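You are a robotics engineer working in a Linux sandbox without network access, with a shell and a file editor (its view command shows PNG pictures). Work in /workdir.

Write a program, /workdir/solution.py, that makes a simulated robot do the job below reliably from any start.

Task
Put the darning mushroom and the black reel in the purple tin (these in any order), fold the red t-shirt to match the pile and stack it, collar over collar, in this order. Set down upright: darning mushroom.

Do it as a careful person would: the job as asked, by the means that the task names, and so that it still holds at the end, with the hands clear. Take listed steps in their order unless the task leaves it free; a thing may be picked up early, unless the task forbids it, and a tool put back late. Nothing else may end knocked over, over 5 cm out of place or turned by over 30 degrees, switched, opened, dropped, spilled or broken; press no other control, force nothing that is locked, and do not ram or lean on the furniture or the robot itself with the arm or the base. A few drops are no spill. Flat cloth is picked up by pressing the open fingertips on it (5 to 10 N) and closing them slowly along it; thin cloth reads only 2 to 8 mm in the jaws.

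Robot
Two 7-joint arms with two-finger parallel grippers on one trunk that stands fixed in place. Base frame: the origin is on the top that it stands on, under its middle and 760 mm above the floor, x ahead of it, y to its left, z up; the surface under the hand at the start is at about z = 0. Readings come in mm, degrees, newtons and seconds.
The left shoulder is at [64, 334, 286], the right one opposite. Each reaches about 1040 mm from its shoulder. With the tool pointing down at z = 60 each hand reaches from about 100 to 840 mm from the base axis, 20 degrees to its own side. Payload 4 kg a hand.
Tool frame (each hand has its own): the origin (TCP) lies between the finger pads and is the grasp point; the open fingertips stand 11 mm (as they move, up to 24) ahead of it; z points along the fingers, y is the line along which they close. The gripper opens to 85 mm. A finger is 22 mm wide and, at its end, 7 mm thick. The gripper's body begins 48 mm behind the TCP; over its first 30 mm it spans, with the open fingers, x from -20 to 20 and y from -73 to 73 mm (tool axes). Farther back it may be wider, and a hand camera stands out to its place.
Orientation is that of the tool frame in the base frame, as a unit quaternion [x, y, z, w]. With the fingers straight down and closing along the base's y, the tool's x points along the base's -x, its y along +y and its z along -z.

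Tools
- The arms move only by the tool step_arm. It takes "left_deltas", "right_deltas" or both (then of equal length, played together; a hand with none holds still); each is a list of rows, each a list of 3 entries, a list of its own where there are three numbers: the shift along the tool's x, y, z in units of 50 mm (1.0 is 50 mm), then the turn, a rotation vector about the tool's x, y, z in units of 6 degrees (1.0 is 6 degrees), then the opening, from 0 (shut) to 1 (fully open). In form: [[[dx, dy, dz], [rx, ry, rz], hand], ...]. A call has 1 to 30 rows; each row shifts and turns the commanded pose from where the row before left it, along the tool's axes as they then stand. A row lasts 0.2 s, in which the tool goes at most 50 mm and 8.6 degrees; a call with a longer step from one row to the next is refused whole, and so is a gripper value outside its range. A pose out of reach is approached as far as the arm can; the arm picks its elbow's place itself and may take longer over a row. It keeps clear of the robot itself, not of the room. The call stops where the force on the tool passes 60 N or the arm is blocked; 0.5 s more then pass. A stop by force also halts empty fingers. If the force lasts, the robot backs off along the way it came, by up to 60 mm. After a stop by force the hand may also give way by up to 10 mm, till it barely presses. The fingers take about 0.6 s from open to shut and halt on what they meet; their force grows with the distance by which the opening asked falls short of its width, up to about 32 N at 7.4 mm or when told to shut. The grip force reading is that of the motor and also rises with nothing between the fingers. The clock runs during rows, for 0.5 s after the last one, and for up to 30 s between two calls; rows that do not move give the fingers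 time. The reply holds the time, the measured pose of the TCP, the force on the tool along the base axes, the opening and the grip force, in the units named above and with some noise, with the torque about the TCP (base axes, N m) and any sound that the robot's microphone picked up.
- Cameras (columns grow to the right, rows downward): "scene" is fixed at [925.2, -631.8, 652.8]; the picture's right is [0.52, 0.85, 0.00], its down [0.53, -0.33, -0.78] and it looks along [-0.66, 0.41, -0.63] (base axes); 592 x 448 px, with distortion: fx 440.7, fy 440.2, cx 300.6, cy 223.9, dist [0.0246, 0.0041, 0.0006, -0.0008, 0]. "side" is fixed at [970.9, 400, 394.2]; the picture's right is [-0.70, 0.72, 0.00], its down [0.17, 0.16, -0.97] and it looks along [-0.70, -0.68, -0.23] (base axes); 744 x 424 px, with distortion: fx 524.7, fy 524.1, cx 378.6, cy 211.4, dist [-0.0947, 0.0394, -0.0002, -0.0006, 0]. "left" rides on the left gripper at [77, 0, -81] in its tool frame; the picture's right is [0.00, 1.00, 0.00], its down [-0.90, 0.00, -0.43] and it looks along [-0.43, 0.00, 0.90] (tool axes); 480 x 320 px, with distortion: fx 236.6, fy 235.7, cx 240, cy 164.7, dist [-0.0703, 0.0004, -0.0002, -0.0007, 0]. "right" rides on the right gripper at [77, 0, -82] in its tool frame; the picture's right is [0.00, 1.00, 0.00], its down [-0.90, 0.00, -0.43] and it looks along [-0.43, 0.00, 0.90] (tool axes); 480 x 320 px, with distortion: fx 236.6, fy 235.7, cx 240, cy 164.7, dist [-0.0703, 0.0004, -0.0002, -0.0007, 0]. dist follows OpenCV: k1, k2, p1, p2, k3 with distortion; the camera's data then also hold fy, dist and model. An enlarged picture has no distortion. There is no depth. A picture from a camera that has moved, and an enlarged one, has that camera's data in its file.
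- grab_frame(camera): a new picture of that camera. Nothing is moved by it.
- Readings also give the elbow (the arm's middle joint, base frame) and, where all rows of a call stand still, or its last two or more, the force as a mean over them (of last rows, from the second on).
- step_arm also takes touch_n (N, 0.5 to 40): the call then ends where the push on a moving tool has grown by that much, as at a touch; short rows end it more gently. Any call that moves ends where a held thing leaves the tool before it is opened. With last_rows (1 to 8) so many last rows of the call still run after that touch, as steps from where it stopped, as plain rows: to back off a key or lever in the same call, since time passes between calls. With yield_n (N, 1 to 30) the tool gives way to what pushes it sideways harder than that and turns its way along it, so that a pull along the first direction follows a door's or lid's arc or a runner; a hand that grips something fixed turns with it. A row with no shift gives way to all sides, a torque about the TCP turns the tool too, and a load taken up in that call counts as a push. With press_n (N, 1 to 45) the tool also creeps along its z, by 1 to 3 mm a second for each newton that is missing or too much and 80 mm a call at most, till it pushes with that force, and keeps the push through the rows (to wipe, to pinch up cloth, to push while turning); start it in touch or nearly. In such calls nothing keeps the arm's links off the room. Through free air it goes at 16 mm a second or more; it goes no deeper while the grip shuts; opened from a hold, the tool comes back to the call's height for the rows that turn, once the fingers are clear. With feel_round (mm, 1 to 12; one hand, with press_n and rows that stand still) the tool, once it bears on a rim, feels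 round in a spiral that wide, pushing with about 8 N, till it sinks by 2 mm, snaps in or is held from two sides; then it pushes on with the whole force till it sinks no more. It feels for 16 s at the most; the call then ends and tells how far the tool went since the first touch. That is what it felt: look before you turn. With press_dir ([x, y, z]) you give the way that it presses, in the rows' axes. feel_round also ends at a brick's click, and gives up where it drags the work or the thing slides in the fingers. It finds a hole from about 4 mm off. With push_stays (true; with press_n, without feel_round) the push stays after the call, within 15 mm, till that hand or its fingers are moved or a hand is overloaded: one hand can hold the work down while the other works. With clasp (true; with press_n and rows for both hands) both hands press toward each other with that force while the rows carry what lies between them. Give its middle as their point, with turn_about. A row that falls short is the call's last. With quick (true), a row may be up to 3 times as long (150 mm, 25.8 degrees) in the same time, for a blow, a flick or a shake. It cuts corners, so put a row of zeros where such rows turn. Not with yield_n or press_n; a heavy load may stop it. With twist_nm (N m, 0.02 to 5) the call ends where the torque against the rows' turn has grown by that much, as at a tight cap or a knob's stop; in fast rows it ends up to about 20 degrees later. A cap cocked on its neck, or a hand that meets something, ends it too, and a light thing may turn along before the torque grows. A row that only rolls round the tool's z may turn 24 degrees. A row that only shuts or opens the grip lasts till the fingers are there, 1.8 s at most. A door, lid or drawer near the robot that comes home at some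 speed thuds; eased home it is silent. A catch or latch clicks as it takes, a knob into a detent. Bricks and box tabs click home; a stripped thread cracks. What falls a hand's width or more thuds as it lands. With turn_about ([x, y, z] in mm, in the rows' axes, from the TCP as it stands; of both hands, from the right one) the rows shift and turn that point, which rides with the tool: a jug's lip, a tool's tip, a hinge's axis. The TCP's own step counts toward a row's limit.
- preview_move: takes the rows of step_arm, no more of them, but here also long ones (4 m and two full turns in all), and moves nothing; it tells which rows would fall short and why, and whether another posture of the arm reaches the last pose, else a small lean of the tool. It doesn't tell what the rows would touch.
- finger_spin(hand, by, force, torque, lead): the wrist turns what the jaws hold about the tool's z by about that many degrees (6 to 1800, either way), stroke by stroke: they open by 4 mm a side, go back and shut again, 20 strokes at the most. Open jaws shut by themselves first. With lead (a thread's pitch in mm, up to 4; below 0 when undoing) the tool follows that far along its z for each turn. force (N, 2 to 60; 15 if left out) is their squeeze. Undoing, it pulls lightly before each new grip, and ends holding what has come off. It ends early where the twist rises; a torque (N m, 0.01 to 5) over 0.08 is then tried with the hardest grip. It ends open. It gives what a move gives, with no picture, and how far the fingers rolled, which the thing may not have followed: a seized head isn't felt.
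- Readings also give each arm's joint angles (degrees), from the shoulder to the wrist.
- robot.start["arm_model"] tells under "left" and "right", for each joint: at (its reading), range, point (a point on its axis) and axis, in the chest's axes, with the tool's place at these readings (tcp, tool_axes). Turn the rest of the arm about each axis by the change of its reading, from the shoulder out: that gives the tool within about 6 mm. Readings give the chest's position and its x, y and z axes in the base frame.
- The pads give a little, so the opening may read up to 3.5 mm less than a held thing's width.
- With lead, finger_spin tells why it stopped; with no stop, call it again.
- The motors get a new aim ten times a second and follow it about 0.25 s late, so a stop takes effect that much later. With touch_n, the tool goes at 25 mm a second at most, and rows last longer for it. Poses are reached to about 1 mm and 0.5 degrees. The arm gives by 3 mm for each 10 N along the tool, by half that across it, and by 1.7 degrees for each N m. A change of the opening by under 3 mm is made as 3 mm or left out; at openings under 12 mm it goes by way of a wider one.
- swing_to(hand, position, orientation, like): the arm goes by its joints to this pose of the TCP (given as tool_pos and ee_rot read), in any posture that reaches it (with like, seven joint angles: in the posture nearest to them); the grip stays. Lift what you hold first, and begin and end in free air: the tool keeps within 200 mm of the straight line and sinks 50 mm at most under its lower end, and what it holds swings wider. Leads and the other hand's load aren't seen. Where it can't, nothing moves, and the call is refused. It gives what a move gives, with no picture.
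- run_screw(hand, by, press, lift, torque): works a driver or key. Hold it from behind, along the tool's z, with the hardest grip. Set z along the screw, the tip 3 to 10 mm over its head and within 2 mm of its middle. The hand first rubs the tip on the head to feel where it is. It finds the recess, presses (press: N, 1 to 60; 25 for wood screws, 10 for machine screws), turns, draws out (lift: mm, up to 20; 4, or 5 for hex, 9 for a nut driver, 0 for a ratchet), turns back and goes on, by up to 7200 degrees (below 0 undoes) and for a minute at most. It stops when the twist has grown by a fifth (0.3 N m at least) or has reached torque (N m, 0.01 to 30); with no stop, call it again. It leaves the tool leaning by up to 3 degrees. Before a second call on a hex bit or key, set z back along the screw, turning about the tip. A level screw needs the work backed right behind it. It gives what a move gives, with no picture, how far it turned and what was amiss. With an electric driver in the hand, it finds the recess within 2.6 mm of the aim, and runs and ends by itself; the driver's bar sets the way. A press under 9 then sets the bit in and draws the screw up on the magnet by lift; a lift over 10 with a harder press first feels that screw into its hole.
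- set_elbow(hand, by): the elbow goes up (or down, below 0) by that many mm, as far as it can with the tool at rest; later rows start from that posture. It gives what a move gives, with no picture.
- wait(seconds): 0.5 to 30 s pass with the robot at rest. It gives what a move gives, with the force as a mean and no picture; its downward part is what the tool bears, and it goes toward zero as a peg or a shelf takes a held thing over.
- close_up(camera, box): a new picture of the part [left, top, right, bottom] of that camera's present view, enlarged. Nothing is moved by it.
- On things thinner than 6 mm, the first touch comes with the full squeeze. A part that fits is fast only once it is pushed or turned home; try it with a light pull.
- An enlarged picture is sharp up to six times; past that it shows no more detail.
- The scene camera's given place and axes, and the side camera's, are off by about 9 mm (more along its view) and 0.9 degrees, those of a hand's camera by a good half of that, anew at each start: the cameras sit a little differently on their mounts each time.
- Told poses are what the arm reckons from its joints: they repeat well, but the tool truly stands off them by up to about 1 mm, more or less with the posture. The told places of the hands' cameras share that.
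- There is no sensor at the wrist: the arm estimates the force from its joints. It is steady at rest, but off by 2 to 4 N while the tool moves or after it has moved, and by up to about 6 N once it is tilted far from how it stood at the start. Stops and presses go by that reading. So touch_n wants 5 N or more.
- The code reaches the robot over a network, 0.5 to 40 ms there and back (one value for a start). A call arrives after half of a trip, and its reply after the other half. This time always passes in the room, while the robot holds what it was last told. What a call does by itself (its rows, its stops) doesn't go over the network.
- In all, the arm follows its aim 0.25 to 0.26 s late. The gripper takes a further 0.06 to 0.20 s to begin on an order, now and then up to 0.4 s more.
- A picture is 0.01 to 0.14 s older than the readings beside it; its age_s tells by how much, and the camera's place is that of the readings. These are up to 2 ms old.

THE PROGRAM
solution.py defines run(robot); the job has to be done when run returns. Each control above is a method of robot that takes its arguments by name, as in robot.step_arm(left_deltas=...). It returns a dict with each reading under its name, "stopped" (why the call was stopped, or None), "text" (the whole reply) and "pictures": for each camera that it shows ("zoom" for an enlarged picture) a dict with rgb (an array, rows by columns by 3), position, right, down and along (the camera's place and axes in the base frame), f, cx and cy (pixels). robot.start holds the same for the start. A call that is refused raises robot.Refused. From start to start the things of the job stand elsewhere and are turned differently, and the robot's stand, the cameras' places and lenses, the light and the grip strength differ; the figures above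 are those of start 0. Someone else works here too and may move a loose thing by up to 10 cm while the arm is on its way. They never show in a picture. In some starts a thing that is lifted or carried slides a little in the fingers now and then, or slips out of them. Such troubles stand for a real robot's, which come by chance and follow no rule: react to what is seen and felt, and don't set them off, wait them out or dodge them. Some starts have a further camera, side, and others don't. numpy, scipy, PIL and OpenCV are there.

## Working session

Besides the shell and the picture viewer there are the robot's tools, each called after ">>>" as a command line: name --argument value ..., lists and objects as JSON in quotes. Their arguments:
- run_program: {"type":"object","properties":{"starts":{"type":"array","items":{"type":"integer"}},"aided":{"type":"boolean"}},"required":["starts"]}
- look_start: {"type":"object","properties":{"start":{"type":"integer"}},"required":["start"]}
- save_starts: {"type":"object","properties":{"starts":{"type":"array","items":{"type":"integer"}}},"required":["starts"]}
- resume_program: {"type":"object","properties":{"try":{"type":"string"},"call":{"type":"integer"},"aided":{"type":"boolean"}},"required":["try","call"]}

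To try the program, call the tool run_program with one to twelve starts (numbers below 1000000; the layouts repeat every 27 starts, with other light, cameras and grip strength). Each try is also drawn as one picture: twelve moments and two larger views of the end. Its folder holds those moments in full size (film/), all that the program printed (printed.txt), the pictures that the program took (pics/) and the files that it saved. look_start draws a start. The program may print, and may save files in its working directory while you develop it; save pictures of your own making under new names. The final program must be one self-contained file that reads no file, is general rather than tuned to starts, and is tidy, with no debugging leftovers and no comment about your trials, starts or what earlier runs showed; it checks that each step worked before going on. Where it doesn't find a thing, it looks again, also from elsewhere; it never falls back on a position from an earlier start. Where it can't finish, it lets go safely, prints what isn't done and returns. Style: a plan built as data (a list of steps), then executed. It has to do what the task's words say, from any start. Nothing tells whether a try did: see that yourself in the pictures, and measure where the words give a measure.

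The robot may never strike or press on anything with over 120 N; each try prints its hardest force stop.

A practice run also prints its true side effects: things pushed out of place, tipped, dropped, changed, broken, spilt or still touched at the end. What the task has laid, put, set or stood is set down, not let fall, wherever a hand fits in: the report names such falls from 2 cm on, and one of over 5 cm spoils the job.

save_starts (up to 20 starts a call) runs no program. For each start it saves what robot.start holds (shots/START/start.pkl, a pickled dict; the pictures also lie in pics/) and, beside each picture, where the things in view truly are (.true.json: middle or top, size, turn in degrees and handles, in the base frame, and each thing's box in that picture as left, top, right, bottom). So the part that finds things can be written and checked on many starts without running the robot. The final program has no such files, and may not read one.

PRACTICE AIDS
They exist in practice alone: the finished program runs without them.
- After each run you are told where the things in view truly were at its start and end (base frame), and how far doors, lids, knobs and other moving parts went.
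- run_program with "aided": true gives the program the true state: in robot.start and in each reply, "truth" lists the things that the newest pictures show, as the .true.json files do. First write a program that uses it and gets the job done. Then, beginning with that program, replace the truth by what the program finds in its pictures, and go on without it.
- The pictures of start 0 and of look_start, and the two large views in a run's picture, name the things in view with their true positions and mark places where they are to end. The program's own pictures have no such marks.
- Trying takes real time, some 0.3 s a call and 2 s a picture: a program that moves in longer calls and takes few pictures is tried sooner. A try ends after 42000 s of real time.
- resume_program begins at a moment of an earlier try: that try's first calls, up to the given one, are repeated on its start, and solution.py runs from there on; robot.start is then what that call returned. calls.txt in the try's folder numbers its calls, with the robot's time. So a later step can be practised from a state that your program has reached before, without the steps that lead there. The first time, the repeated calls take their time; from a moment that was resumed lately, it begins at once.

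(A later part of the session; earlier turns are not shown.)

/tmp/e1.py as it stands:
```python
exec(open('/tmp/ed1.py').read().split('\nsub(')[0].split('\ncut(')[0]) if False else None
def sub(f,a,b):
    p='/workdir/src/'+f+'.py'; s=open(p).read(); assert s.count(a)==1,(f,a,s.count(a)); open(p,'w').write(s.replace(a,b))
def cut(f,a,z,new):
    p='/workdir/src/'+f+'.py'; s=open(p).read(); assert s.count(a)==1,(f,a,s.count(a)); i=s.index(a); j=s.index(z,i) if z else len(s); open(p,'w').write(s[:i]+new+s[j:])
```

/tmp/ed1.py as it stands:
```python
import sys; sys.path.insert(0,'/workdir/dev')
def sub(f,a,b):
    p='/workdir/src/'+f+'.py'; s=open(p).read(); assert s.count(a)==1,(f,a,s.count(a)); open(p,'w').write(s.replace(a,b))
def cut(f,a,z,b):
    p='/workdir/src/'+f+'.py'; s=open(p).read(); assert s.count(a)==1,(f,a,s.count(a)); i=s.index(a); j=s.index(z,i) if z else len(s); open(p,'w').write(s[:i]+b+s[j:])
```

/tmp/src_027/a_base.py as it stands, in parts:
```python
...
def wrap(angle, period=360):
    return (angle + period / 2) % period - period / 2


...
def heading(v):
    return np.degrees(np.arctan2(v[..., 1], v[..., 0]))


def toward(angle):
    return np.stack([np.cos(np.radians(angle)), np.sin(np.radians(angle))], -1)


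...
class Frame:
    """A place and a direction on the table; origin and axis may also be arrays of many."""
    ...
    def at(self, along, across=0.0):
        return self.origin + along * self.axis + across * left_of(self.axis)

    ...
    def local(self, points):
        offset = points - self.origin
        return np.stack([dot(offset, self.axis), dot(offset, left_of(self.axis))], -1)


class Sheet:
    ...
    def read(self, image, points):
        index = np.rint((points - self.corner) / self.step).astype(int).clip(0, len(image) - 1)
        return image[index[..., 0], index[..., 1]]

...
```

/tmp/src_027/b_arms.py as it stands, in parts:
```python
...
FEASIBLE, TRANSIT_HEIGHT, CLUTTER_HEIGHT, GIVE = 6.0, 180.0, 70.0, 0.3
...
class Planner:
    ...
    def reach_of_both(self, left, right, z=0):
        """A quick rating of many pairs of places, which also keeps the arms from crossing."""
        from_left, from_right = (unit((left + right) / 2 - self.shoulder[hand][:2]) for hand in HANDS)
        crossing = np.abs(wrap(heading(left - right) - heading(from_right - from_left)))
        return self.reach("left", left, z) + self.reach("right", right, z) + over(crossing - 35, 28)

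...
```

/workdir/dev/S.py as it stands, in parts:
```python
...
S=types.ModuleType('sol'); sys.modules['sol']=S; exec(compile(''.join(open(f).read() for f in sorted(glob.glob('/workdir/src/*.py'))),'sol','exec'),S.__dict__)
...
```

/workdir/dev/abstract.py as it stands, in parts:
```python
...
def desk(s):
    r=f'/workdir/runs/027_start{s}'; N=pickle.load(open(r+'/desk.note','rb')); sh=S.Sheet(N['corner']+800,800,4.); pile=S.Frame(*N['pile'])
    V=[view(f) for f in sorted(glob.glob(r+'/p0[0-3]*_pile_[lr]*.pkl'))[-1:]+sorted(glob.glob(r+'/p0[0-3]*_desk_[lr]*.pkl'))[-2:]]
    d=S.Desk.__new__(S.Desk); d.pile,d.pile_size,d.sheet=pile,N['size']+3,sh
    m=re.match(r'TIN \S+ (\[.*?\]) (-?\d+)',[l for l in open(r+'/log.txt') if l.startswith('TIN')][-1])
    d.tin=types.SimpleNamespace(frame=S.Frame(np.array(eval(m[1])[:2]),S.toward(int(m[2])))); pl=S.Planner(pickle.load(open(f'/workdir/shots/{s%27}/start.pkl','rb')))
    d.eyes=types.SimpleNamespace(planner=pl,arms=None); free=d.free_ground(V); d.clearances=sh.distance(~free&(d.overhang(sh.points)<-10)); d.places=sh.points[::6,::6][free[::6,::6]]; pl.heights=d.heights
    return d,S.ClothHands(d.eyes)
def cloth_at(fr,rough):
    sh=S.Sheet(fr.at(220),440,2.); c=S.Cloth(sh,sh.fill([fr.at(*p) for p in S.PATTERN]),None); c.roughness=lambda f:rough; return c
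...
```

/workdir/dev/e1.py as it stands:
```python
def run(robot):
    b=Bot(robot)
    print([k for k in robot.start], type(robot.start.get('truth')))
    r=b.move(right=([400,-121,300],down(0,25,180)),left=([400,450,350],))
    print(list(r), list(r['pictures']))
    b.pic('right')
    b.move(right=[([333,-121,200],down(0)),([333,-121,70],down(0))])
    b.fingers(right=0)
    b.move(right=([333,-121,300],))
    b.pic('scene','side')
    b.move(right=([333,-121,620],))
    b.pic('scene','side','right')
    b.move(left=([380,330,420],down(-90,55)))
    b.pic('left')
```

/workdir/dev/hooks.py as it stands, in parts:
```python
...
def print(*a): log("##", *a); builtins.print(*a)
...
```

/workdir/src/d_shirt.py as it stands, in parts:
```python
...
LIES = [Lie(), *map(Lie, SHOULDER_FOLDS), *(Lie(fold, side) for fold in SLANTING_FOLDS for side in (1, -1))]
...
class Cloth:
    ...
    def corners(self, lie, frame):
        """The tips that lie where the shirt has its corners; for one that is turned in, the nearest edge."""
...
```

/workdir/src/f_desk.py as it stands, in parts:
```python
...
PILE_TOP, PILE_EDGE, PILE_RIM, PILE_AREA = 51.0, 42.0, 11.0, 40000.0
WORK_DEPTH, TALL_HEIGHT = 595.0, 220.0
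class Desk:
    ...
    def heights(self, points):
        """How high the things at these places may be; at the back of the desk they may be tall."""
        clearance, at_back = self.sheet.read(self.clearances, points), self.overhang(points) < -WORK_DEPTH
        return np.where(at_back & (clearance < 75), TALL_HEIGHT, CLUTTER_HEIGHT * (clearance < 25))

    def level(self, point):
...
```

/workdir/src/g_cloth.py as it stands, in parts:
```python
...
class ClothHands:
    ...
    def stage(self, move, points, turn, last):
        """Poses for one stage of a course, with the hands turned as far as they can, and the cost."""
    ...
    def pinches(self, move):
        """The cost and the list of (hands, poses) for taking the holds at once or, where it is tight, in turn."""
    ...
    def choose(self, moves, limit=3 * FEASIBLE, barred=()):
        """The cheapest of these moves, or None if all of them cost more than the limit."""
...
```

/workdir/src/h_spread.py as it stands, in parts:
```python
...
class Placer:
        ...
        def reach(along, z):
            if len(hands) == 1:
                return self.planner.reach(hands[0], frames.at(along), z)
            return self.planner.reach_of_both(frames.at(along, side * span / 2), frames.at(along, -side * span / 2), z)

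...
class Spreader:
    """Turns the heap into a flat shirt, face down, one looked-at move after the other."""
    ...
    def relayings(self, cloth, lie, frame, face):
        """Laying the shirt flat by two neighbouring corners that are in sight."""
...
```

```bash
cd /workdir; cat > /tmp/a2.py <<'EOF'
import sys; sys.path.insert(0,'/workdir/dev')
from abstract import *
import os
s=int(sys.argv[1]); d,H=desk(s); 
sp=S.Spreader(types.SimpleNamespace(desk=d,hands=H)); P=sp.placer
a0=S.heading(d.pile.axis); I=lambda v:np.rint(v).astype(int).tolist(); D=lambda p:I(d.pile.local(p)+[404,280]); A=lambda v:I(S.wrap(S.heading(v)-a0)); N=lambda r:' '.join(f'{n[0]}{k:+d}' for n,k in r.pair)+' f%+d'%r.face
print({h:D(v[:2]) for h,v in H.planner.shoulder.items()})
for x,y,a in eval(sys.argv[2]):
    fr=S.Frame(d.pile.at(x-404,y-280),S.toward(a0+a)); c=cloth_at(fr,2.0); co=c.corners(S.LIES[0],fr)
    print(x,y,a,'cuffs',[D(co['cuff',k].point) for k in (1,-1)],'reach',[round(float(H.planner.reach(h,co['cuff',k].point,0)),1) for h,k in zip(S.HANDS,(1,-1))],round(float(H.planner.reach_of_both(co['cuff',1].point,co['cuff',-1].point)),1))
    ms=list(sp.relayings(c,S.LIES[0],fr,1))
    for r in {m.relay for m in ms}:
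        q=[m for m in ms if m.relay is r]; m=H.choose(q,45)
        if m: print('    ',N(r),'base',[round(float(k.cost),1) for k in q],'cost %.1f'%m.cost,'pinch %.1f'%H.pinches(m)[0],'stages',[round(float(H.stage(m,p,t,False)[1]),1) for p,t in m.course])
EOF
(timeout 560 python3 /tmp/a2.py 1092 "[(22,-70,-7),(36,-83,-11),(-18,-75,-7),(5,7,-18),(146,-273,46)]" > /tmp/ab1.txt 2>&1 &) ; timeout 560 python3 /tmp/a2.py 1080 "[(22,-70,-7),(36,-83,-11),(-18,-75,-7),(5,7,-18),(146,-273,46)]" > /tmp/ab2.txt 2>&1; sleep 15; cat /tmp/ab1.txt /tmp/ab2.txt
```

```text
{'left': [391, 793], 'right': [-89, 341]}
22 -70 -7 cuffs [[385, 135], [324, -358]] reach [0.0, 0.2] 1.2
     c+1 c-1 f+1 base [13.8, 14.2, 13.7, 12.7] cost 38.7 pinch 20.8 stages [0.2, 0.2, 0.1, 0.2, 0.5, 0.8]
     h+1 h-1 f+1 base [6.4, 8.5, 9.6, 10.5] cost 15.1 pinch 1.1 stages [0.6, 3.6, 1.7, 0.4, 0.2, 0.2]
     h+1 h-1 f-1 base [22.4, 26.5, 42.1, 50.8] cost 33.7 pinch 1.1 stages [1.0, 2.5, 1.6, 0.8, 1.3, 2.2]
     c+1 c-1 f-1 base [0.0, 1.0, 4.4, 3.8] cost 29.7 pinch 20.8 stages [0.9, 2.8, 1.2, 0.3, 0.1, 1.3]
36 -83 -11 cuffs [[411, 97], [317, -390]] reach [0.0, 0.4] 1.1
     c+1 c-1 f+1 base [13.8, 14.2, 10.5, 12.2] cost 18.4 pinch 0.5 stages [0.3, 0.2, 0.1, 0.2, 0.5, 0.8]
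     c+1 h+1 f+1 base [18.3, 21.0, 23.5, 21.4] cost 29.2 pinch 0.4 stages [0.3, 3.3, 1.8, 0.4, 0.3, 0.5]
     h+1 h-1 f+1 base [6.4, 8.5, 9.6, 10.5] cost 13.3 pinch 0.4 stages [0.6, 4.4, 1.9, 0.6, 0.3, 0.4]
     h+1 h-1 f-1 base [22.4, 25.9, 42.1, 50.8] cost 28.3 pinch 0.4 stages [0.8, 2.5, 1.5, 0.8, 1.3, 2.2]
     c+1 c-1 f-1 base [0.0, 1.0, 3.2, 3.8] cost 9.4 pinch 0.5 stages [0.9, 2.8, 1.2, 0.3, 0.1, 1.3]
-18 -75 -7 cuffs [[345, 130], [284, -363]] reach [0.0, 0.2] 1.3
     c+1 c-1 f+1 base [13.8, 14.2, 13.1, 13.4] cost 22.3 pinch 2.8 stages [0.2, 0.2, 0.1, 0.2, 0.5, 0.8]
     c+1 h+1 f+1 base [19.0, 21.0, 23.8, 21.4] cost 28.7 pinch 2.9 stages [0.2, 3.6, 1.7, 0.8, 1.9, 2.7]
     h+1 h-1 f+1 base [6.4, 8.5, 9.6, 10.5] cost 15.6 pinch 1.6 stages [0.6, 3.6, 1.7, 0.4, 0.2, 0.2]
     c+1 c-1 f-1 base [0.0, 1.0, 5.4, 3.8] cost 23.6 pinch 2.8 stages [0.7, 2.8, 1.2, 0.3, 0.1, 11.9]
5 7 -18 cuffs [[400, 139], [247, -332]] reach [0.0, 0.1] 0.5
     c+1 c-1 f+1 base [13.8, 14.2, 15.3, 12.6] cost 22.5 pinch 3.5 stages [0.1, 0.2, 0.1, 0.2, 0.5, 0.8]
     h+1 h-1 f+1 base [6.7, 9.3, 10.0, 12.9] cost 29.8 pinch 15.5 stages [0.3, 3.6, 1.7, 0.4, 0.2, 0.2]
     c+1 c-1 f-1 base [0.0, 1.0, 4.2, 3.8] cost 22.1 pinch 3.5 stages [0.6, 2.8, 1.2, 0.3, 0.1, 12.8]
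146 -273 46 cuffs [[200, 141], [556, -205]] reach [0.0, 0.4] 7.7
{'left': [391, 791], 'right': [-96, 345]}
22 -70 -7 cuffs [[385, 136], [324, -357]] reach [0.0, 0.2] 1.2
     c+1 c-1 f+1 base [9.5, 15.7, 17.2, 17.2] cost 34.6 pinch 20.8 stages [0.2, 0.2, 0.2, 0.2, 0.6, 1.0]
     c+1 h+1 f+1 base [15.2, 17.1, 18.2, 18.3] cost 39.1 pinch 20.6 stages [0.2, 3.3, 1.7, 0.4, 1.1, 1.6]
     h+1 h-1 f+1 base [6.3, 7.6, 8.3, 10.2] cost 12.7 pinch 0.6 stages [0.6, 3.8, 1.8, 0.3, 0.1, 0.1]
     h+1 h-1 f-1 base [18.1, 22.0, 28.2, 40.8] cost 22.9 pinch 0.6 stages [0.8, 2.2, 1.2, 0.4, 0.4, 0.6]
     c+1 c-1 f-1 base [0.0, 1.7, 4.9, 1.8] cost 27.7 pinch 20.8 stages [0.8, 2.8, 1.1, 0.3, 0.1, 0.2]
36 -83 -11 cuffs [[412, 97], [318, -390]] reach [0.0, 0.4] 1.1
     c+1 c-1 f+1 base [10.3, 16.0, 17.2, 12.3] cost 15.1 pinch 0.5 stages [0.3, 0.2, 0.2, 0.2, 0.6, 1.0]
     c+1 h+1 f+1 base [15.2, 16.5, 18.2, 18.3] cost 18.6 pinch 0.1 stages [0.3, 3.3, 1.7, 0.4, 1.1, 1.6]
     h+1 h-1 f+1 base [6.3, 7.6, 8.3, 10.2] cost 11.7 pinch 1.5 stages [0.9, 3.8, 1.8, 0.3, 0.8, 1.2]
     h+1 h-1 f-1 base [17.5, 22.6, 27.2, 39.3] cost 20.6 pinch 0.3 stages [0.8, 2.2, 1.2, 0.4, 0.4, 0.6]
     c+1 c-1 f-1 base [0.0, 2.5, 3.2, 1.8] cost 7.4 pinch 0.5 stages [0.8, 2.8, 1.1, 0.3, 0.1, 0.2]
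     c+1 h+1 f-1 base [25.6, 31.1, 39.1, 41.1] cost 30.5 pinch 0.4 stages [0.3, 2.3, 1.3, 0.2, 0.3, 0.5]
-18 -75 -7 cuffs [[345, 131], [284, -362]] reach [0.0, 0.2] 1.3
     c+1 c-1 f+1 base [7.6, 16.0, 17.2, 16.3] cost 13.8 pinch 0.5 stages [0.2, 0.2, 0.2, 0.2, 0.6, 1.0]
     c+1 h+1 f+1 base [15.2, 17.5, 18.2, 18.3] cost 20.9 pinch 0.4 stages [0.2, 3.3, 1.7, 0.4, 1.1, 1.6]
     h+1 h-1 f+1 base [6.3, 7.6, 8.3, 10.2] cost 14.6 pinch 0.5 stages [0.6, 3.8, 1.8, 0.3, 0.1, 0.1]
     h+1 h-1 f-1 base [18.8, 21.9, 30.1, 42.4] cost 30.8 pinch 0.5 stages [1.1, 3.6, 1.7, 0.3, 0.2, 0.3]
     c+1 c-1 f-1 base [0.1, 3.2, 3.4, 1.8] cost 12.4 pinch 0.5 stages [0.8, 4.0, 1.5, 0.6, 0.4, 0.3]
     c+1 h+1 f-1 base [28.5, 34.0, 42.8, 44.2] cost 36.7 pinch 0.2 stages [0.3, 5.3, 2.7, 0.3, 0.3, 1.3]
5 7 -18 cuffs [[400, 139], [247, -331]] reach [0.0, 0.1] 0.5
     c+1 c-1 f+1 base [9.5, 14.4, 17.2, 17.2] cost 15.3 pinch 0.1 stages [0.1, 0.2, 0.2, 0.2, 0.6, 1.0]
     c+1 h+1 f+1 base [15.2, 18.7, 18.2, 18.3] cost 30.3 pinch 7.5 stages [0.2, 3.3, 1.7, 0.3, 0.6, 0.9]
     h+1 h-1 f+1 base [6.3, 7.6, 8.3, 10.2] cost 12.9 pinch 0.8 stages [0.4, 3.8, 1.8, 0.3, 0.1, 0.1]
     h+1 h-1 f-1 base [19.6, 22.6, 31.9, 42.4] cost 31.5 pinch 0.5 stages [0.7, 3.6, 1.7, 0.3, 0.2, 0.3]
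     c+1 c-1 f-1 base [0.1, 2.2, 4.4, 1.8] cost 10.6 pinch 0.7 stages [0.6, 4.0, 1.5, 0.6, 0.4, 0.3]
     c+1 h+1 f-1 base [26.1, 31.4, 42.8, 44.2] cost 40.8 pinch 7.5 stages [0.2, 3.2, 1.7, 0.2, 0.3, 1.3]
146 -273 46 cuffs [[201, 140], [557, -204]] reach [0.0, 0.5] 7.8
     c+1 h+1 f+1 base [15.2, 16.4, 18.2, 18.3] cost 38.9 pinch 20.4 stages [0.4, 3.3, 1.7, 0.3, 0.2, 0.3]
```

```bash
cd /workdir; cat > /tmp/e32.py <<'EOF'
exec(open('/tmp/e1.py').read())
sub('f_desk','''        return np.where(at_back & (clearance < 75), TALL_HEIGHT, CLUTTER_HEIGHT * (clearance < 25))
''','''        by_pile = (np.abs(self.pile.local(points)) < self.pile_size / 2 + (0, 50)).all(-1)
        return np.select([by_pile, at_back & (clearance < 75), clearance < 25], [PILE_EDGE, TALL_HEIGHT, CLUTTER_HEIGHT])
''')
EOF
python3 /tmp/e32.py; awk 'length>120{print FILENAME": "FNR}' src/*.py; cat dev/res.py dev/r0.py dev/r1.py
```

```text
src/f_desk.py: 61


def restore(robot):
    robot.start = dict(robot.start, pictures={})
    job = Job(robot); eyes = job.eyes
    eyes.gains = {c: np.array(g) for c, g in {'left': [1.0692296118890026, 1.0, 0.9693279832235289], 'right': [0.9901182989778433, 1.0, 1.0085276713012283], 'scene': [0.9983795911074159, 1.0, 0.9871224847580589], 'side': [1.0871312510155886, 1.0, 0.9305432949737811]}.items()}
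    eyes.fixed = [c for c in ("scene", "side") if c in eyes.gains]
    robot.start["pictures"] = dict.fromkeys(eyes.gains)
    eyes.offsets = {h: np.array(o) for h, o in {'left': [5.445673710920126, -0.03812918168339889, -4.494467764414826], 'right': [-2.9930566794359486, -4.390679668623717, -3.10329294025218]}.items()}
    for hand in HANDS:
        view, pose = eyes.view(hand), job.arms.now(hand)
        eyes.mounts[hand] = (view.position - pose[:3]) @ axes_of(pose), view.axes @ axes_of(pose)
    import zlib, base64
    desk = Desk.__new__(Desk); desk.eyes = eyes
    desk.pile, desk.pile_size = Frame(np.array([448.85858154296875, -0.7116546630859375]), np.array([0.6853646768851785, 0.7282000135114493])), np.array([222.86184692382812, 187.22288513183594])
    desk.sheet = Sheet(np.array([-159.82632774492083, -1186.7602678367853]) + 800, 800, 8.0)
    desk.clearances = 2.0 * np.frombuffer(zlib.decompress(base64.b64decode("eJzVnfdbFMnzxx8fRERFQRAVlKgkyWBCjIeKWVE5s3jen/Ux55xAFAUVEHNAESRHEREFAyKiD9+q6u6ZntnZ3Vm4Rb/743nL7mu7q7reVdU1//ufM14Hj5w4fe5idm5e/u2iew8eP3vxqqKqrrHl7buOzs/dvT/7XdxGj/Oe6B8YGj4jLikhJnJ68NTJE7w83F2H/ert/vTh3ZvG2spXpU8e3L2Tfz3n0rlTxw7tc8r3tPfaf+jYybMXr1y9fvN2UQnnqG1obiWO7z9+Dfv/AnIAFuT8pZxrN28V3r2vcLwRHP3DXEeO8fSZNCVoWkR0fHJ89B8LcvAoLkhuXsGd4vuPnpaWMY629x85x3C3UWO9JJCIaUF/JMi+Q8dOncMFgY318MlzlePTlx7O4eHp7es3NXh6ZExCUtyM8NBA/4k+nn8WyL79Bw4ePn76/OWrtCCPn70sr6yp5xzfwNCJY9z4CZOmBIaGRcUmJsZGhYUE+PmOHzvabfgfA7L/4KHDR44e5SCFsCClZa9r6pskDhfO4R8QDDtLY+sjXPr/EJADh44cO37i5MlTZy5cyb1xq+jeI1iQqtrGFoljxMgxxDE1eFp4VExCssZp9fd9/9rV0dbSUPO67Pnj+8W3b17Lvnj25NGDQ4qx7+DhoydOnj5z9uy58xezwURgZz3HBWlubf/QpXCMRkP3nxoUGhYZHZ80UwfS86VTArl1I/fKhTMnjhwYyhXZf/DIsZOnz56/cPHipctXcq7n37n74Enpq0pcEHC8MsdEP8YRlzhT9r6wtRDk/dvm+uqKl88e3SviIMcOH9w/ZBwHDh09fvLMuYuXrmRn51zNvXY9H0zk6YvyqromXJCv3/tUjslTkGNGbELy7KQ45n3J2I1Bzp0+efzIoSEioW116uz5i1dycq9du5534+bNAgnkIyzIr36VIzBkegRyzJyFTkt4X8MVyb588fyZU8ePHhqS7cW31YVL2Vev5d28mV9w6/btO2TrFdX1zW/fd37p6UPHq+GIi4tPSGQmIryvJcj13KtXLp0/exq21xCQ7D90hLbV5ezc6zcLgKGwqLj4bokOxGWEu4cn5wiPip4xY0Z0TGws7qwpk3yE9/32+WN7a1NdVfmLpw9LCm8V5N+4fjX7Mm4vIBkKjlNncFvBcty6U4QM9+8/ePhIBwILMt6XcURGRISHh0dERkVxEM8xI7n3/aCCFBcV3i64mZebc/niuTNOJ9mHZn4KttWVq9du5N8uLC5BhsePnzx99sxoRfAkDJs+bVpoaOi06WHhkRSgeI8DUx+GC4Lel5+H9+/fKykuvJWfdy3nCpCcOOpUi9934PCxE2QetK2K7t5/iAzPn5e+eAkvvY3QmR4SGhwUFBgYGBQcMi1MCVBc+n/iud7e2lyPx8jTJ48fP3pw727hbdxeQHL6xNGDTjQT4Dh5+twFMA/cVrAcj548A4ay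slflFRUV5Vqv5Q7RCWyuoMCpU6b4+/tPmRoQFKI9RbpoQarKy16+KH0OMA/vlxTdKUCSC2dPHT/ivCMeOdDMc0AO3iosBj349PnLsvKK168rq6qrq6uq5HOE4l48Dqf4TZo0ceLESZP9pwaGaM919Fk1la9fV5S/Kit78fzpowclxUByLefyhbNONJP9h46eAA4083yUUQ8fPystK39dVV1TU1tXX19fV1ernOy/hAOeNHmSr4+Pt7e3j+9EvymBkqriPqu2tqamuqoSYF6WPn384B6RZF86f+aks8xk38GjqM5B1aKZ34Vt9fxFWUVlTW19Q0NjU3Nzc1NTYwOLtb6ipmIho88EH28vz3HjxnmOJ2+sUVVgIo2NjQ0N9XW1NVWV5WWlz4Ck6HZ+Xm42monR5gLpMNiFOngE/RVyFNwpQvN4/vLV66qa+sbmlpY3rW/fvm1tfdPS3ERL0k1BCgbxXl5enmPHjB492oPFXfKKgNN6A68WeFdjQ11NVcWrF0BSUnT7Jho8bC7tkqD8QelwZHAcaCBnL1zOuQYcxSUPHoF5lL+urq1vamlta3vX/v79+/b2d21v37C8g5BVYzw8PMaMGunm5uZOJ72/Joj/0P4OXm1tb1vfNDfV1zKS+3cLb928lnPpPCyJ8uPvYwxHj4J0ODEoDjCQk2fOX8omDjTzUpCD1XWoa9s7Oj587Ozs/PjhQ0f7u9aWtxjIc6E70t3dfaSbq4vLcIy9xoPmVWXVt89d8BZ4U8f79ndv3zQ1AElZ6dNH98FM8nKvyNpkP4R3R5n8OX3mzKBA9OkrMHPgaITleP+hs+vT5y9fvnz+9KnrY0d7m5R6cHF1HeHq6jJsGEbD7h5eEyZLodb3bnwLvAl+A3xbM5E8f/IQN9c1WS1SWIQMKH8uXBjcglimr2pYHu5j1+ev3d09PT3fuuGbdX543yYlg4YNA4ph/b8wL8RAlOD314/enm58fYXfoOsjvA19cflL2Fy4JFcvnz99/DAaCRzDEE6cQQaSP1cGA2KUvgLzwHwi6Nrvvb0/+vp6e+Gb0VcS6bmfANAPFD9//FRAuByBJYH/3Iuv7z093V8+IUkTHvOlsCSFuLdILpJqwHDiPDKQ/MkdDIhR+qrpDeVFv37r7fuF3xi/8Pdv9JXeKmvS3z8MWdStFUBLMgpIcKF+Amtf349e9jY65ymmVwU8bCseTqCEQ/lzYxAcVtJX7fR1wUHhHqIt1Me/UrtiJfjCHcaNPYAU4jggcaVNxzh/wtu6lMhLzkSIaBvCCZJwIH9uDQJkv5X0VZf4usNdXdGo+/vZV+pQ/NYI8Lxu8G9uTDD6BwYF+E+agCTgzFxdOCe+TY6F1dwQcpw9j9F2HpNwhUVF/wWIPn3FOUa4kZsd7sK+UldnF2Xiwf+6w1k4Cv5x1Bh2IFIACSRwSo5yx/MFOV0s1EmhsHY6hUGMwjF8m0u4e4MAAVu3kr5iP/vI0XTwuY2gr/Tt65ev31gmfpTH2HHjxsI/jvUk4csDyEkTIG4Z64EnPnCOVPWiPqfCOVA1QDjBJdwgQMjWDdNXv9jPDt/Ta5zHaPpKfeCHvoMDoEz8uPHe3uMhThnvDRz+IoD08fX1gf+MMRhwKgreMssF4TZyULQN4QSTcAPn4LZumL6ieB22zQQf2C70lQClDzBEJn6ir++ECRN8fSf5+dNCYADp5T1hki+D8vbmORXDvCNFE8Rx995DUA0k4f4DEIP0lSvld+Hnhl+b3CqaPHpdF5GJ9/ObPHmyn98UbhqwmcaM9QT1yLbZRK4YjTPBKBtyuWp48uwFk3ADB5Ft3SJ9RXlq0Br+3K2OGE6uCPwVz8QHBEydOjVgquKs3NxG8tw2Gj7T8MNFXK9YO4GcIdlApzCqhlcVJOEGDqK1db0096Q8dSB3q6PdmSsCwxGZ+BBQ7YIDA0i+ivSuQMyqaJSW7LY0HBBtV5GEcwIIJUu88RsFhQQHsL3jMZq9PDhhcDCpds6BB/owpW4C77PQvrLbusjkTzHjwGgbJZwzQCh9xfLtofir+4LJj2MvkIT0L8EB5HQFBxzjv/olEls5bcFx7yHnaGxGCecUkFFK4QBIAvwnT/RlrohE+mT/gCCGB85WcPzo/aEh8bOe0xYcDx5zjpZWlHBOAGEnxQRBEgwmPZlcEU+bBASTcaDTHSs4vitVUkbCM3ZGIAoHhNuvq7lq6OwcEAMTysYg/OxWSaaFBAVMJVckElnMyMnpuguOz1oS61UGI45OkHADwNivCGUD99stlzupvBYOKMGYVgxkqcXQIMnpjhAcnVoS61UGiQPDbd5N0dPjOIdSJwSRqT3ZQQR2qQVoUfAMjwwPm46J3lBK9oZqna7g6NCSeFurMlzTcijdFH2OYsh1QhSZUqzV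0Py2/aNui1AlJCoqElPv+AqTONDp9guOdxqSsWA9RlWGgry8fA3HmzbxPgc5tHVCFJkCpAL21hvt14FQhNV0omOwGDJjRqSWA5wuaGHG8VZ+K4b57iwXoY3j8zHNUSJzQLhNmb9hjnHo64QkMtHawUgqa6S2GSU4pGphVGx8XFxcTJSe40dvT8+3r8TRIpOg8CLrsVBWEGDpOb6wXKwjGJi50NUJUWTi3yalqzQy8cYZXr9ljRrxMVHh04IDNBzfuzFXQhyatzKJiP/DV63WpUDx0dNSLQe5F8c4eCFEqhOCyCwqLMYlkZwha2XiFXXWOoMc00P0HEDx8QNxaH4ELtqZ9UjZh1uco0zPAVGRI/uKCggX9HXCe/dKSmi52TGrNJdRj4PSzEQcgVN4MKw43Y737e1trcAh/Qi9fX0/JethC0L5ICVQtOAYOdo8B6bjeAFBWyd89PDhg/tK4INfR3Q5qO1lgkNkfRRn9ba1taW5oa5a/RG+fuvpwWyYYj0NtCCYoRMclbruFlx7Bzh4AcGyTvj06ZPHjySSdv4JEojC4cXzcIKjpampsb62+rW6nF1wTHd3S9ZTV80WpEjhqK6z4PAyy7Hv4JHjvBBiUSd88aL0OdLIn4FKUQWROUjCKxyNdVgGef1KXc4PHzu7KPkrrKf6NeXjiyUO6dcStmgW5MBhTF1czlEKIZo64asyoHn+lK06OxdRKSogERoOylULDixMlZe9UCLZtvb29x2Yjlesp7L85XOskGg41P3LuynMbiw09PO8EGJZJ8QiGX6bFywpxCIVVIocJEzLwTJvjKMSf4XSZ0IjNbe0tr5twwKJYj3A8eThveJiLYfqUVg3hcmNhQbCUhcsQtDXCbHiV1FeVoZBcGv7h0/0Ia5YVkevFT4taKqfhgNzoZzjJexLsLEnvEbU2NTU3IIlq2ZhPcDx6H6xJKQsfTycu6Y3FhmIEiFY1gnrahAFjndR+cRoHhsd4EAMC8EstczBstP85wZPcV+p2tXW1dU3YBGxXlgPctyVhZTlqQuRkNkFwY1Fkl8phOjrhFjwe80CLpYUwp5Yb1+/gJAwrKSjwNBwYL2gkv3c90qKeR21HDYrrHRtLa4xtx7B8Ux/5kpxUGCIKZD9tCDZuTcK1AjBsk6IKCIE5t0BeLCDibBmE4xnJY5mheNuUeEdXtl+Ce4DbK+ykqyOrOfxQ1scSmRqGgQXJP827FQ1QtDWCQGlsZ4tiDB1qg+CIhHNJsNlDl5Te4R1zoIC1mvw5Bk4dPCGr16RHyTreQB2biGkLLRCuCkQIc8LKDxUIgRdnfAdehm+IMLU0WeFqV0zGM/KHFjlvMtagKj7A87YJ0/hfCotZScTWk9JsZGQ0qu3KFMgarqaB+wsQtDUCank2dryRvheYeoQaUkgIDBUDjznHiotQHDOFkPU8+Ah0jxBBvg3+KciYyGl1dNRMWY4NOlqLqFYhCDVCbHkCUcD/ne2IIqpR1pdESCRWoDyKQ69W4I0D5ChBBfrjhUhNVzOcERGx5sB0WV5K5lFY4Sg1gmp5NnZ0c6VzjCe3JpC8YlVG3mlaQG6CaYCMEhzFxkK79y+ZVVIaTniEgcAwl0sRQhKnRBLnl9hf4kIiC/IVOy2jjD2WkCibwECrZZPNHeAoaAg34aQkjmwzdMMiEEqTli0qBNSyZOK/YrS4b43LIo1KFueI0Bi0QJ0HYQn0uTn37yRl5dvQ0jpOGabAdGXphqUaErUCankScV+KZIbzxeEmvgNTnYg0bYAEcnVq9gzfP36NV4BsSakxmo55prgsCxNvXknoileJ2QlT9pfciTnTwsSG2UQaxGJrgUISW5ez82+kp2TkyNzGAkpasZROVIHAcIs2pNalrCUw/aXtm8c7yPER0daRr9Iom8BQpJbN/Nysy9duqLhMBJSoi2dcywcFAhZNDaRUSmH7S+5bzwwBB1jYuwMvR5hJJoWIE6CPaWwJnIlx1hI8T8vOJYMHsSX6h9jPfj+GqbvG09MTojVKURG8lnbAkTHI8YrQGLJYSGk1LZ04lg66K2Fa8xQaH+xHiwvpd8aPmhWUnyMAUmP3ALESHjklZ+nrUgZCinlzzOO5YMAYcZO3mPyxAl8f4muOP5BMfFJs+Yak/yQW4DoUOHSA0i0FSlDIaX+eeJYaQbElvvljbz+fH+JPkX5g+bNmWlE8ktuAUISIQYxGr5jV0jpONaY4MAEo7UDUW7k5aVC3jnKP2jmnHkLjEmGKS1AnITrRSSxrORYCCn1zxPHevsgIsFoEKIojbwT/bG+xkqFrJdX+qDFRiRurq7DRQsQkSgJE9uCUBFS6p9PQ46NdjmkBKMuaBSNvGQmUwJFqZB1V0sf9JcByZhR7u68BYiRKDkVpn3tCyn1zxPHZvsc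coJRCuOVRl6qqkM0EsRLhazfXfqgZQYkYE4erAWIk3RqSEwIKfXPr1i9LmPzFnsGYpFgZMJK28jLwxFWKqQbCBHyBxmQsC4g9VD5+llDYkJI6Ti22zUQgwRjOS05a2ninmQ8y5Yod0JmxEofZEECjsEXAgJv9VCRMo9IYkJISRwbNv29fZedjWWcYCSnKD5D6bAMnh6p3NKJTUiapXyQniQIfJwf2JOv6op/aElMCCkNx7adWbY3lpUEY21dfSNf9V615xVAxL2p+MRkOD/EB2lJIqaHBgcGoD3Jh4qWxISQ0nLs3mtvYxkmGBubmjHbLI5bFSQmjm6yJSbNnJ2SqnyQlmRGRNi00BC0J+VQGa4nMSGkUuYvkjj++dfOglhJMLa+BYwPynGrgiQkJSXPnDVr9tyU+QuXpC1nH6QliY2OiggPA3tSDhV3Nz2JCSGl47AJYj3B2I4YXdJxy4w9KjZx1uw5c1NS5qUuWIQHLvsgmWRWckJcTPSMqKhI9VDR1bCAxISQgsAkXeKwC2Itwdj16TM1jarX7DlISur8BQsWLlry17L0lWvWZeAHSSSpc2cnJyXEx8XGqq5YV1XEKpYhh5+eY9ValcMmiM0EY/c31jQqXbPHSRSz5y1cvGTJX2lLl69YtXZ9xmb8IIUkbfHC1JQ5s2YmJyUmKq544gQLkjdN9oUUBlgSh00QGwnGbz29vaJpVLpmH588J3VR2rJly9NXrFy9dsPGzC3b4YMUkuVpSxbNT02ZO2f2LOVQmaqvWHei1LIvpCgwydy6g3PYArGZYOz7+Us0jcrX7GfOnb946YqVq1avgeXYlLl1+66svf8KkjUr05f+tWjhgvmp81KkQ8Wi9g4hpH0hRQGWymELxGaCEVNzatOoctzOSlmwZNnKtevWb8jYCNtqx649e+FDiGRzxvo1q9KXpS1ZshhgxKFi0dXxnaSWfSGFHFu279rzr8MgugSji4vrCKVpVD1u4VMAJGPT5szMLcr+JZItmzeuX7t6RfqyZUvTFFds2WfDpJZ9IaXjsAViO8E4wm2ku9I0Kh+3aemr1m38e+s2WI4sse7//pO1c/uWTNxeq1auBBjmipMSDEgoGLYvpBjHXjMgdhKMo8cgho+v7rglmbNpy45du3ZLH/Pv3qxdO7b+vSlj/bq1a9fwQ2UuHCoWJCysty+kdBw2QOwlGMd6eo3nTaO64xa9yc49/0ifgq89u3dsg0XZmJEhHyp6Ei617AspHccAQESCcbwPYUwNCNYftyAPVG+ivnB7bd3yd2amcMULDUh4P4F9IaXjGBAISzD6Tpzk549qcJrFcauxQnl77d65Y/s2dqisXL7UksRTdHjYF1I6joGD+E4GURuIGOFR0XH64zbLgAMXZU/W7l14qGTAoWJA4i16buwLKR3HgLcW9yWAERkVE5eoO26z9hqD4LIoh4oBiS/vkjUhpPSfMFBjl7LUIKNQfhgdt8bLshtcMRwqepLggCmib9mEkNL/VesgNt2vXDeAU2oOyg+jY8p4UbJ2GZFgxyOf/WBCSJkH2W/QM64ciGolh4W8Cxb9ZZoDSPZYkkRHhotpHCNcTQgp0yB0afGsYYJRqq0JEQIRVvoqI/dumiROzEcBxejubl9ImQXhHJh4sAwaRbVT6FsW85rnMCRhE2tIMXp42BdSJkEkDiyB6cJ4bepEAdlgmkNPMj+FzRAKIsWIF/vsCilzIDoObUlSnwOSQCAyMcehJ5lHU52YYqSLfSwRbkNImQIx5lBKYD3arJwWxCSHTJKetih1DnquCFKMdLGPJ8KtCykzIDY5RFLOwthBhWRu22XzBDEmWQ0g81NmJ3PFGEgX+wKD7AkQuyDKKCBrHPzCrcb9LvxrOaqQ7ZYHlV2SDWsgFF6Uygp0lLwLDg4OCeWJcLMcliDSKCCrHGqrSZCScUhfjSrESoxlnWRbZsa61enoubhijAgPmz59elh4hJIINxZSdkGkUUDWOcToS1ZIHzDIv3t3b9+yacPaVelpQjFGR8+IioyMjJoRrSTCjYWUPRDtKCDrHB6i92dGbOKAbJ29sjAURs+VxhRjYnx8XGxMTExsXLySCDfFoQfRjwKyyqGMvozBOEix9T0WwtD2a2/Wjq2Z4LmYYkyZPTM5OSkxISEhMSk5WUqEGwkQmyAGo4Csc4jRl7MwnmO2vnPnzl27s7IcoPln944tmzO4YpyfMncOJu9mzpw1e84cNRFugkMHYjAKyDqHGH1JKaAVaCJb4bVt+44djMYcDPNcTDEuWjA/NXVeyty5c1PmpabOlxLh9iMGCwPRjwKyzqHk5OaDqa9am7GZXpl/b9lCNLt27zF1qGQJxZi+7K8lixdhJnL+/AULFy1aLCfCbUg1SxAro4BscYicHESMGRvo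lbFx0yai2bZj524zy7I3iynGtatWLF+2NC0NaBYDQ1ra0mVSItzu39FuLONRQFY55JzcurVr6LV23XrMlwLMlq3bd2iTW8YvUoyZGzesXb1q5Yr0dKBZCgzp6ZhCVhLhdn8PzYJYHQVknYPn5Fbjl6AXfPpqpAGWTFwWKd1ofU12bd+aScm7NfwPKX9FJMIdAbExCsg6B1Nu4oeUf0v8FpvlBLANkj27dsD22rQxY8P69bS0yroqiXAHQGyMArLOQZGQsrWl3b1y1RpcFpPfhLLcW/7O3LwJaWRLM7OttCA2RwHZ4liqOhvV3yxdlr4ClsX03vgna9eOHdu3bSUa2ffZ35l6EHujgKxxpEnuXzoBlqThspi31r17sjB5RzSOn0YyyAHbo4CscVBoIQ5k5UxOpXroUkf8J8L8w2gcjg9kEDpEbIwCMubA5Zg3VwmRlChpbgotiyMnmkTjaMSmAeGHiNVRQIYcSxZBfAThtwhaRdyaNHMWLYsmxnD0qw0MRDlErI4CMuBYvHA+RqyJ8UJGCCURn5BEy6KJ+hxQwYMAkQ4Ra6OALDgWLcCqeXJiXEwUF3Zc20VFx8TFaxpSMmzkP/5bEO0hYjgKyIJjPnZkoKqLCudSm6vt8IgoXBaNMsp0wEwGAWJxiBiOApI5qIlhZlJCXAzmn3nyg+c/MHMQGSVrVcoROtVMbBwilqOAZA6qACbGx0RjrRyHuGA6imWkAgKDcVmk7AFF+Q4r+kGBaA4Ri1FAEgdr9EEMnOCCvbIT6OU7cbIfL2Wp+Rymu4YCxNo8uR7lMrem5qm0XkWGTwsNDmSDjrzoNd6H5pipraaSEnYo6zUwEOvz5NTL3BYc1AyH86WwwwcbYD1oQN54NupIzXkOKA85MBBb8+SkOQHCX7FsGmtPDGDN5NjhT6/RogAvstBytsiJHlgHYvg4BOl5OszvpioXEFgF05u64EbgvbERbu6jWEuEchFGyd+Z1hYDB7E5T04aCoIZk8VSxhlbeGm6IvYlYt8+dqmwJhW1xChAzKu9gYPYnienjmmhs1qqAVBdBq/AUKdoP+9+orYhixy3A/rbCSDK4xBwcA7W07GAq1ZlsLeSTSB1oZti1MlFjVwWVQc1onfOmtgD4Y9DAOeLz3WAsxoWRa6T4cUDN3aj8sf3b9++9/5grXX6OpAmov8tIKzJASf8Yc9JDAVQM6XK5eiRbEov9bd//trNmh11lTkpa2iqfv3fg7B5cj5wxOGiwFlNARR7hharJbOO8J8/6MYBTmfB9tNfWhBdHtcpcbBNEDELlpypPzYCUQCVqIBgdd9lGL/c+qmzo6PjY9cn9gPI3dlSZt1ur8rgQIzdrzKd12OcF3XKBQZTABWXwB8Gxvot+n9iRyXezH/X9q69Q3ESAkSqdbD2OqeYibWTXZonN8JtFA1MhbOaBVDRsTIIXSlUBgxonAR4rekR2uoT7+f676MuK7GWPE/OZbjbSOwmZYuCUe2MGBmkr+cLdh3j9IoGydthXAMuQq4Hig47Z0RdhiDaeXI0FRrH93rTooAjjojSgVAfeHNTvX4MKD7KQlOhxfzqgGp0ZkFka9fOkyNn6sIGKo8Xjlh+Hg0fQdiCY1F0agxPUqlmzjLeA6qamgaRrF07Tw6vJGDD8nAU7mO9fNivPC3MAqS5vqZKr4/xBBJdDNSNMeDyr2kQxdpv6+bJdX2GI44WxVVZFNpeliDVFbqMBc4gl/pKogfcWeAACDcSdsVCnif3ofPzF9aFy+aOc0ccFGIVRM0hjaTx3qzTh4YcDrDXw1GQM+zSC6VR1LFdHZTFpnSjCzlinMGN2yvAcpStNqvnwgaue8jR88Ar8mZBDvBrSHnyBWwc2/Xu/Qd6VILiiMX2MhgurMuzstEW7lo942wQfjEMC7rKsGkc28UqJJiSp0sKLFnHtpfluGdN5lsMG9EoTOdZ+/+kJaEWRnVIAY7tqmtoEo8T+SZsXmwv/aOOqsrlWkSPGP+ieYau86xdAVFv5YreDRzbhdf12JVDvMjzgyW0+faiB825yiPR5eqQGMgz5CDsnrQyIp+N7XpVUVmDj9xhi4K/8i91e03wpgfNyUPq1Xodu8Gkn585FFtLXMwVDy2gsV24KPwhSO/JETObp+3l6eU5dhQ9aE4F0VZQ5WeEDpmxMzM5xjvn+NguvGTMLEX8yt3q9gLHOhqf/PdTArE6bGLo3K8wk1PqY/SwG4UspZItyrv38vZCz4pP5Pj1gz1oDh/kYGPYxJAdiNwHH5EebIj9QWQpzOZ5qVpsL/Ss7Bkp3eC02Nhqm8MmhihEEQYvPWqy4DZ/mB5dmq5jW19sLzZYq58Nj+x49wadls1hE0MUNMok/OGf2ENHlvKEXWPXbC/yrDjZhC7bwYI01FSW2xs2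MRRhvEoiHsd6JYc/cJINFmANNsr2ouFzOGtGDI+sq6qwO2xiKISVbPF88PXlbGW07yNyxBh8Nb2RHxvW3f2Vzf7BIZgmhk0MgdTVeGEcRX76rGIpbPgG2TzfXuqAxi56+hnNMDI1bMLpyQeL7XXiFH9MLlsUbAt8IW0vMTKzQ5kqZWrYhNPTQRbbC23+NHPENAG7hD0Nh20vdYjpu7a21haaWGZ22ISTE3QGi6JYCtk8ez6RcqSIsbI4Ra4RxLoDwyacmzI1WBRmKefYlHj+xCjaXvKgX3y0Z22NwdAM63eknJvEtmopzOYh+CpQt5c0epketvra1NQ+6Y6UE8sKVizl8FF+OrKnqrHHX8nDsOnxt+am9ql3pJxZ6LG2KIfYsy3Yc+7Y9tKMJ39VVmZ2ap+9O1JOBeGnI3vyoNhe8sD4UvNT++zdkXIuCD3/5Ti7T8K2l3aEvwNT+0zdfnUiCDpisnm+veSHKjg0tc/srVGngYjnpbIHW6qPuXB0ap+TOUyA8NiebS/+4JEBTO0zf2vUeSDK9qJHwRg+R8rxYRO/BURsL7x7ZfwcKceHTfweEOUudY6150g5PGzi94DId0WtPEfK0WETvwVE5rD2HClHh038DhDt3V2T48/tDZv4DSBq3i7PgfHn9oZN/AYQSw4z48/tDZsYehC69Kq7gzyAqX2/HUTc6XN0/Lm9YRNDDSIuvTo8/tzesImhBiEDuTiA8efOFlIOguw7xC+9Ojz+3NlCykEQau3gl14dG3/ubCHlIAhvtsmj4Zl/lJByEERpf8LA5I8SUgMFKb7/hwkpx0C0LYJlf5KQcgxE37T5Bwkpx0As22j/GCE1QBBp6NkfIqQcAzGc3vZnCCmHQKwOBvwDhNR/A/IHCCn96/8ADTi9BA==")), "i1").reshape(201, 201)
    job.arms.planner.heights = desk.heights
    shirt = job.shirt = Shirt.__new__(Shirt)
    shirt.eyes, shirt.desk, shirt.hands = eyes, desk, ClothHands(eyes)
    shirt.frame = Frame(np.array([416.0, -506.0]), toward(39.0))
    shirt.expected = corners_of(Frame(shirt.frame.at(440 - 440.0 / 2), shirt.frame.axis), 440.0, 200)
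    return job
def tipshot(*hands, r=55):
    for h in hands:
        if MOCK: continue
        arms, eyes = DEV["job"].arms, DEV["job"].eyes
        mount, lens = eyes.mounts[h]; local = lens @ -mount
        c = np.array([240 + 236.6 * local[0] / local[2], 164.7 + 235.7 * local[1] / local[2]])
        top = min(c[1] - r * 1.2, 320 - 2 * r)
        DEV["spy"].close_up(h, [int(c[0] - 1.5 * r), int(top), int(c[0] + 1.5 * r), int(top + 2 * r)])
def far(cam, point, r=70):
    if MOCK or cam not in DEV["job"].eyes.fixed: return
    eyes = DEV["job"].eyes
    if cam not in DEV: DEV[cam] = eyes.view(cam)
    eyes.close_up(cam, DEV[cam], np.array(point) + r * np.r_[np.eye(3), -np.eye(3)])

def shots(*points):
    for cam in ("scene", "side"): far(cam, *points)

def perform(self, move, cloth):
    arms = self.arms
    for index, (hs, poses) in enumerate(move.pinches):
        if index: arms.carry([hovering(hs, poses)])
        self.pinch({h: move.holds[h] for h in hs}, poses, cloth)
    mid = lambda: np.mean([arms.pose[h][:3] for h in HANDS], 0)
    tipshot(*HANDS)
    arms.carry(move.path[:3]); shots(mid() - [0, 0, 80], 190)
    arms.carry(move.path[3:]); shots(mid(), 190)
    self.let_go(move.holds, move.stroke); shots(mid() - [0, 0, 60], 190)
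def shots(*points):
    for cam in ("scene", "side"): far(cam, *points)
def experiment(robot):
    job = restore(robot); sh = job.shirt; desk = sh.desk
    import types; sh.spreader = types.SimpleNamespace(placer=types.SimpleNamespace(ending=lambda f: (0, 120.0)))
    sh.halve()
    sh.eyes.close_up(sh.hand, sh.view, at_level(corners_of(Frame(sh.expected.mean(0), sh.frame.axis), 290, 260), 10))
    sh.put_on_pile(sh.look(12))
    cloth = sh.look(PILE_TOP + 10); log("RESULT", ints(cloth.extent(desk.pile)))
    sh.eyes.close_up(sh.hand, sh.view, at_level(corners_of(desk.pile, 280, 250), PILE_TOP))
    shots(np.r_[desk.pile.origin, 50], 150)
_run = experiment
```

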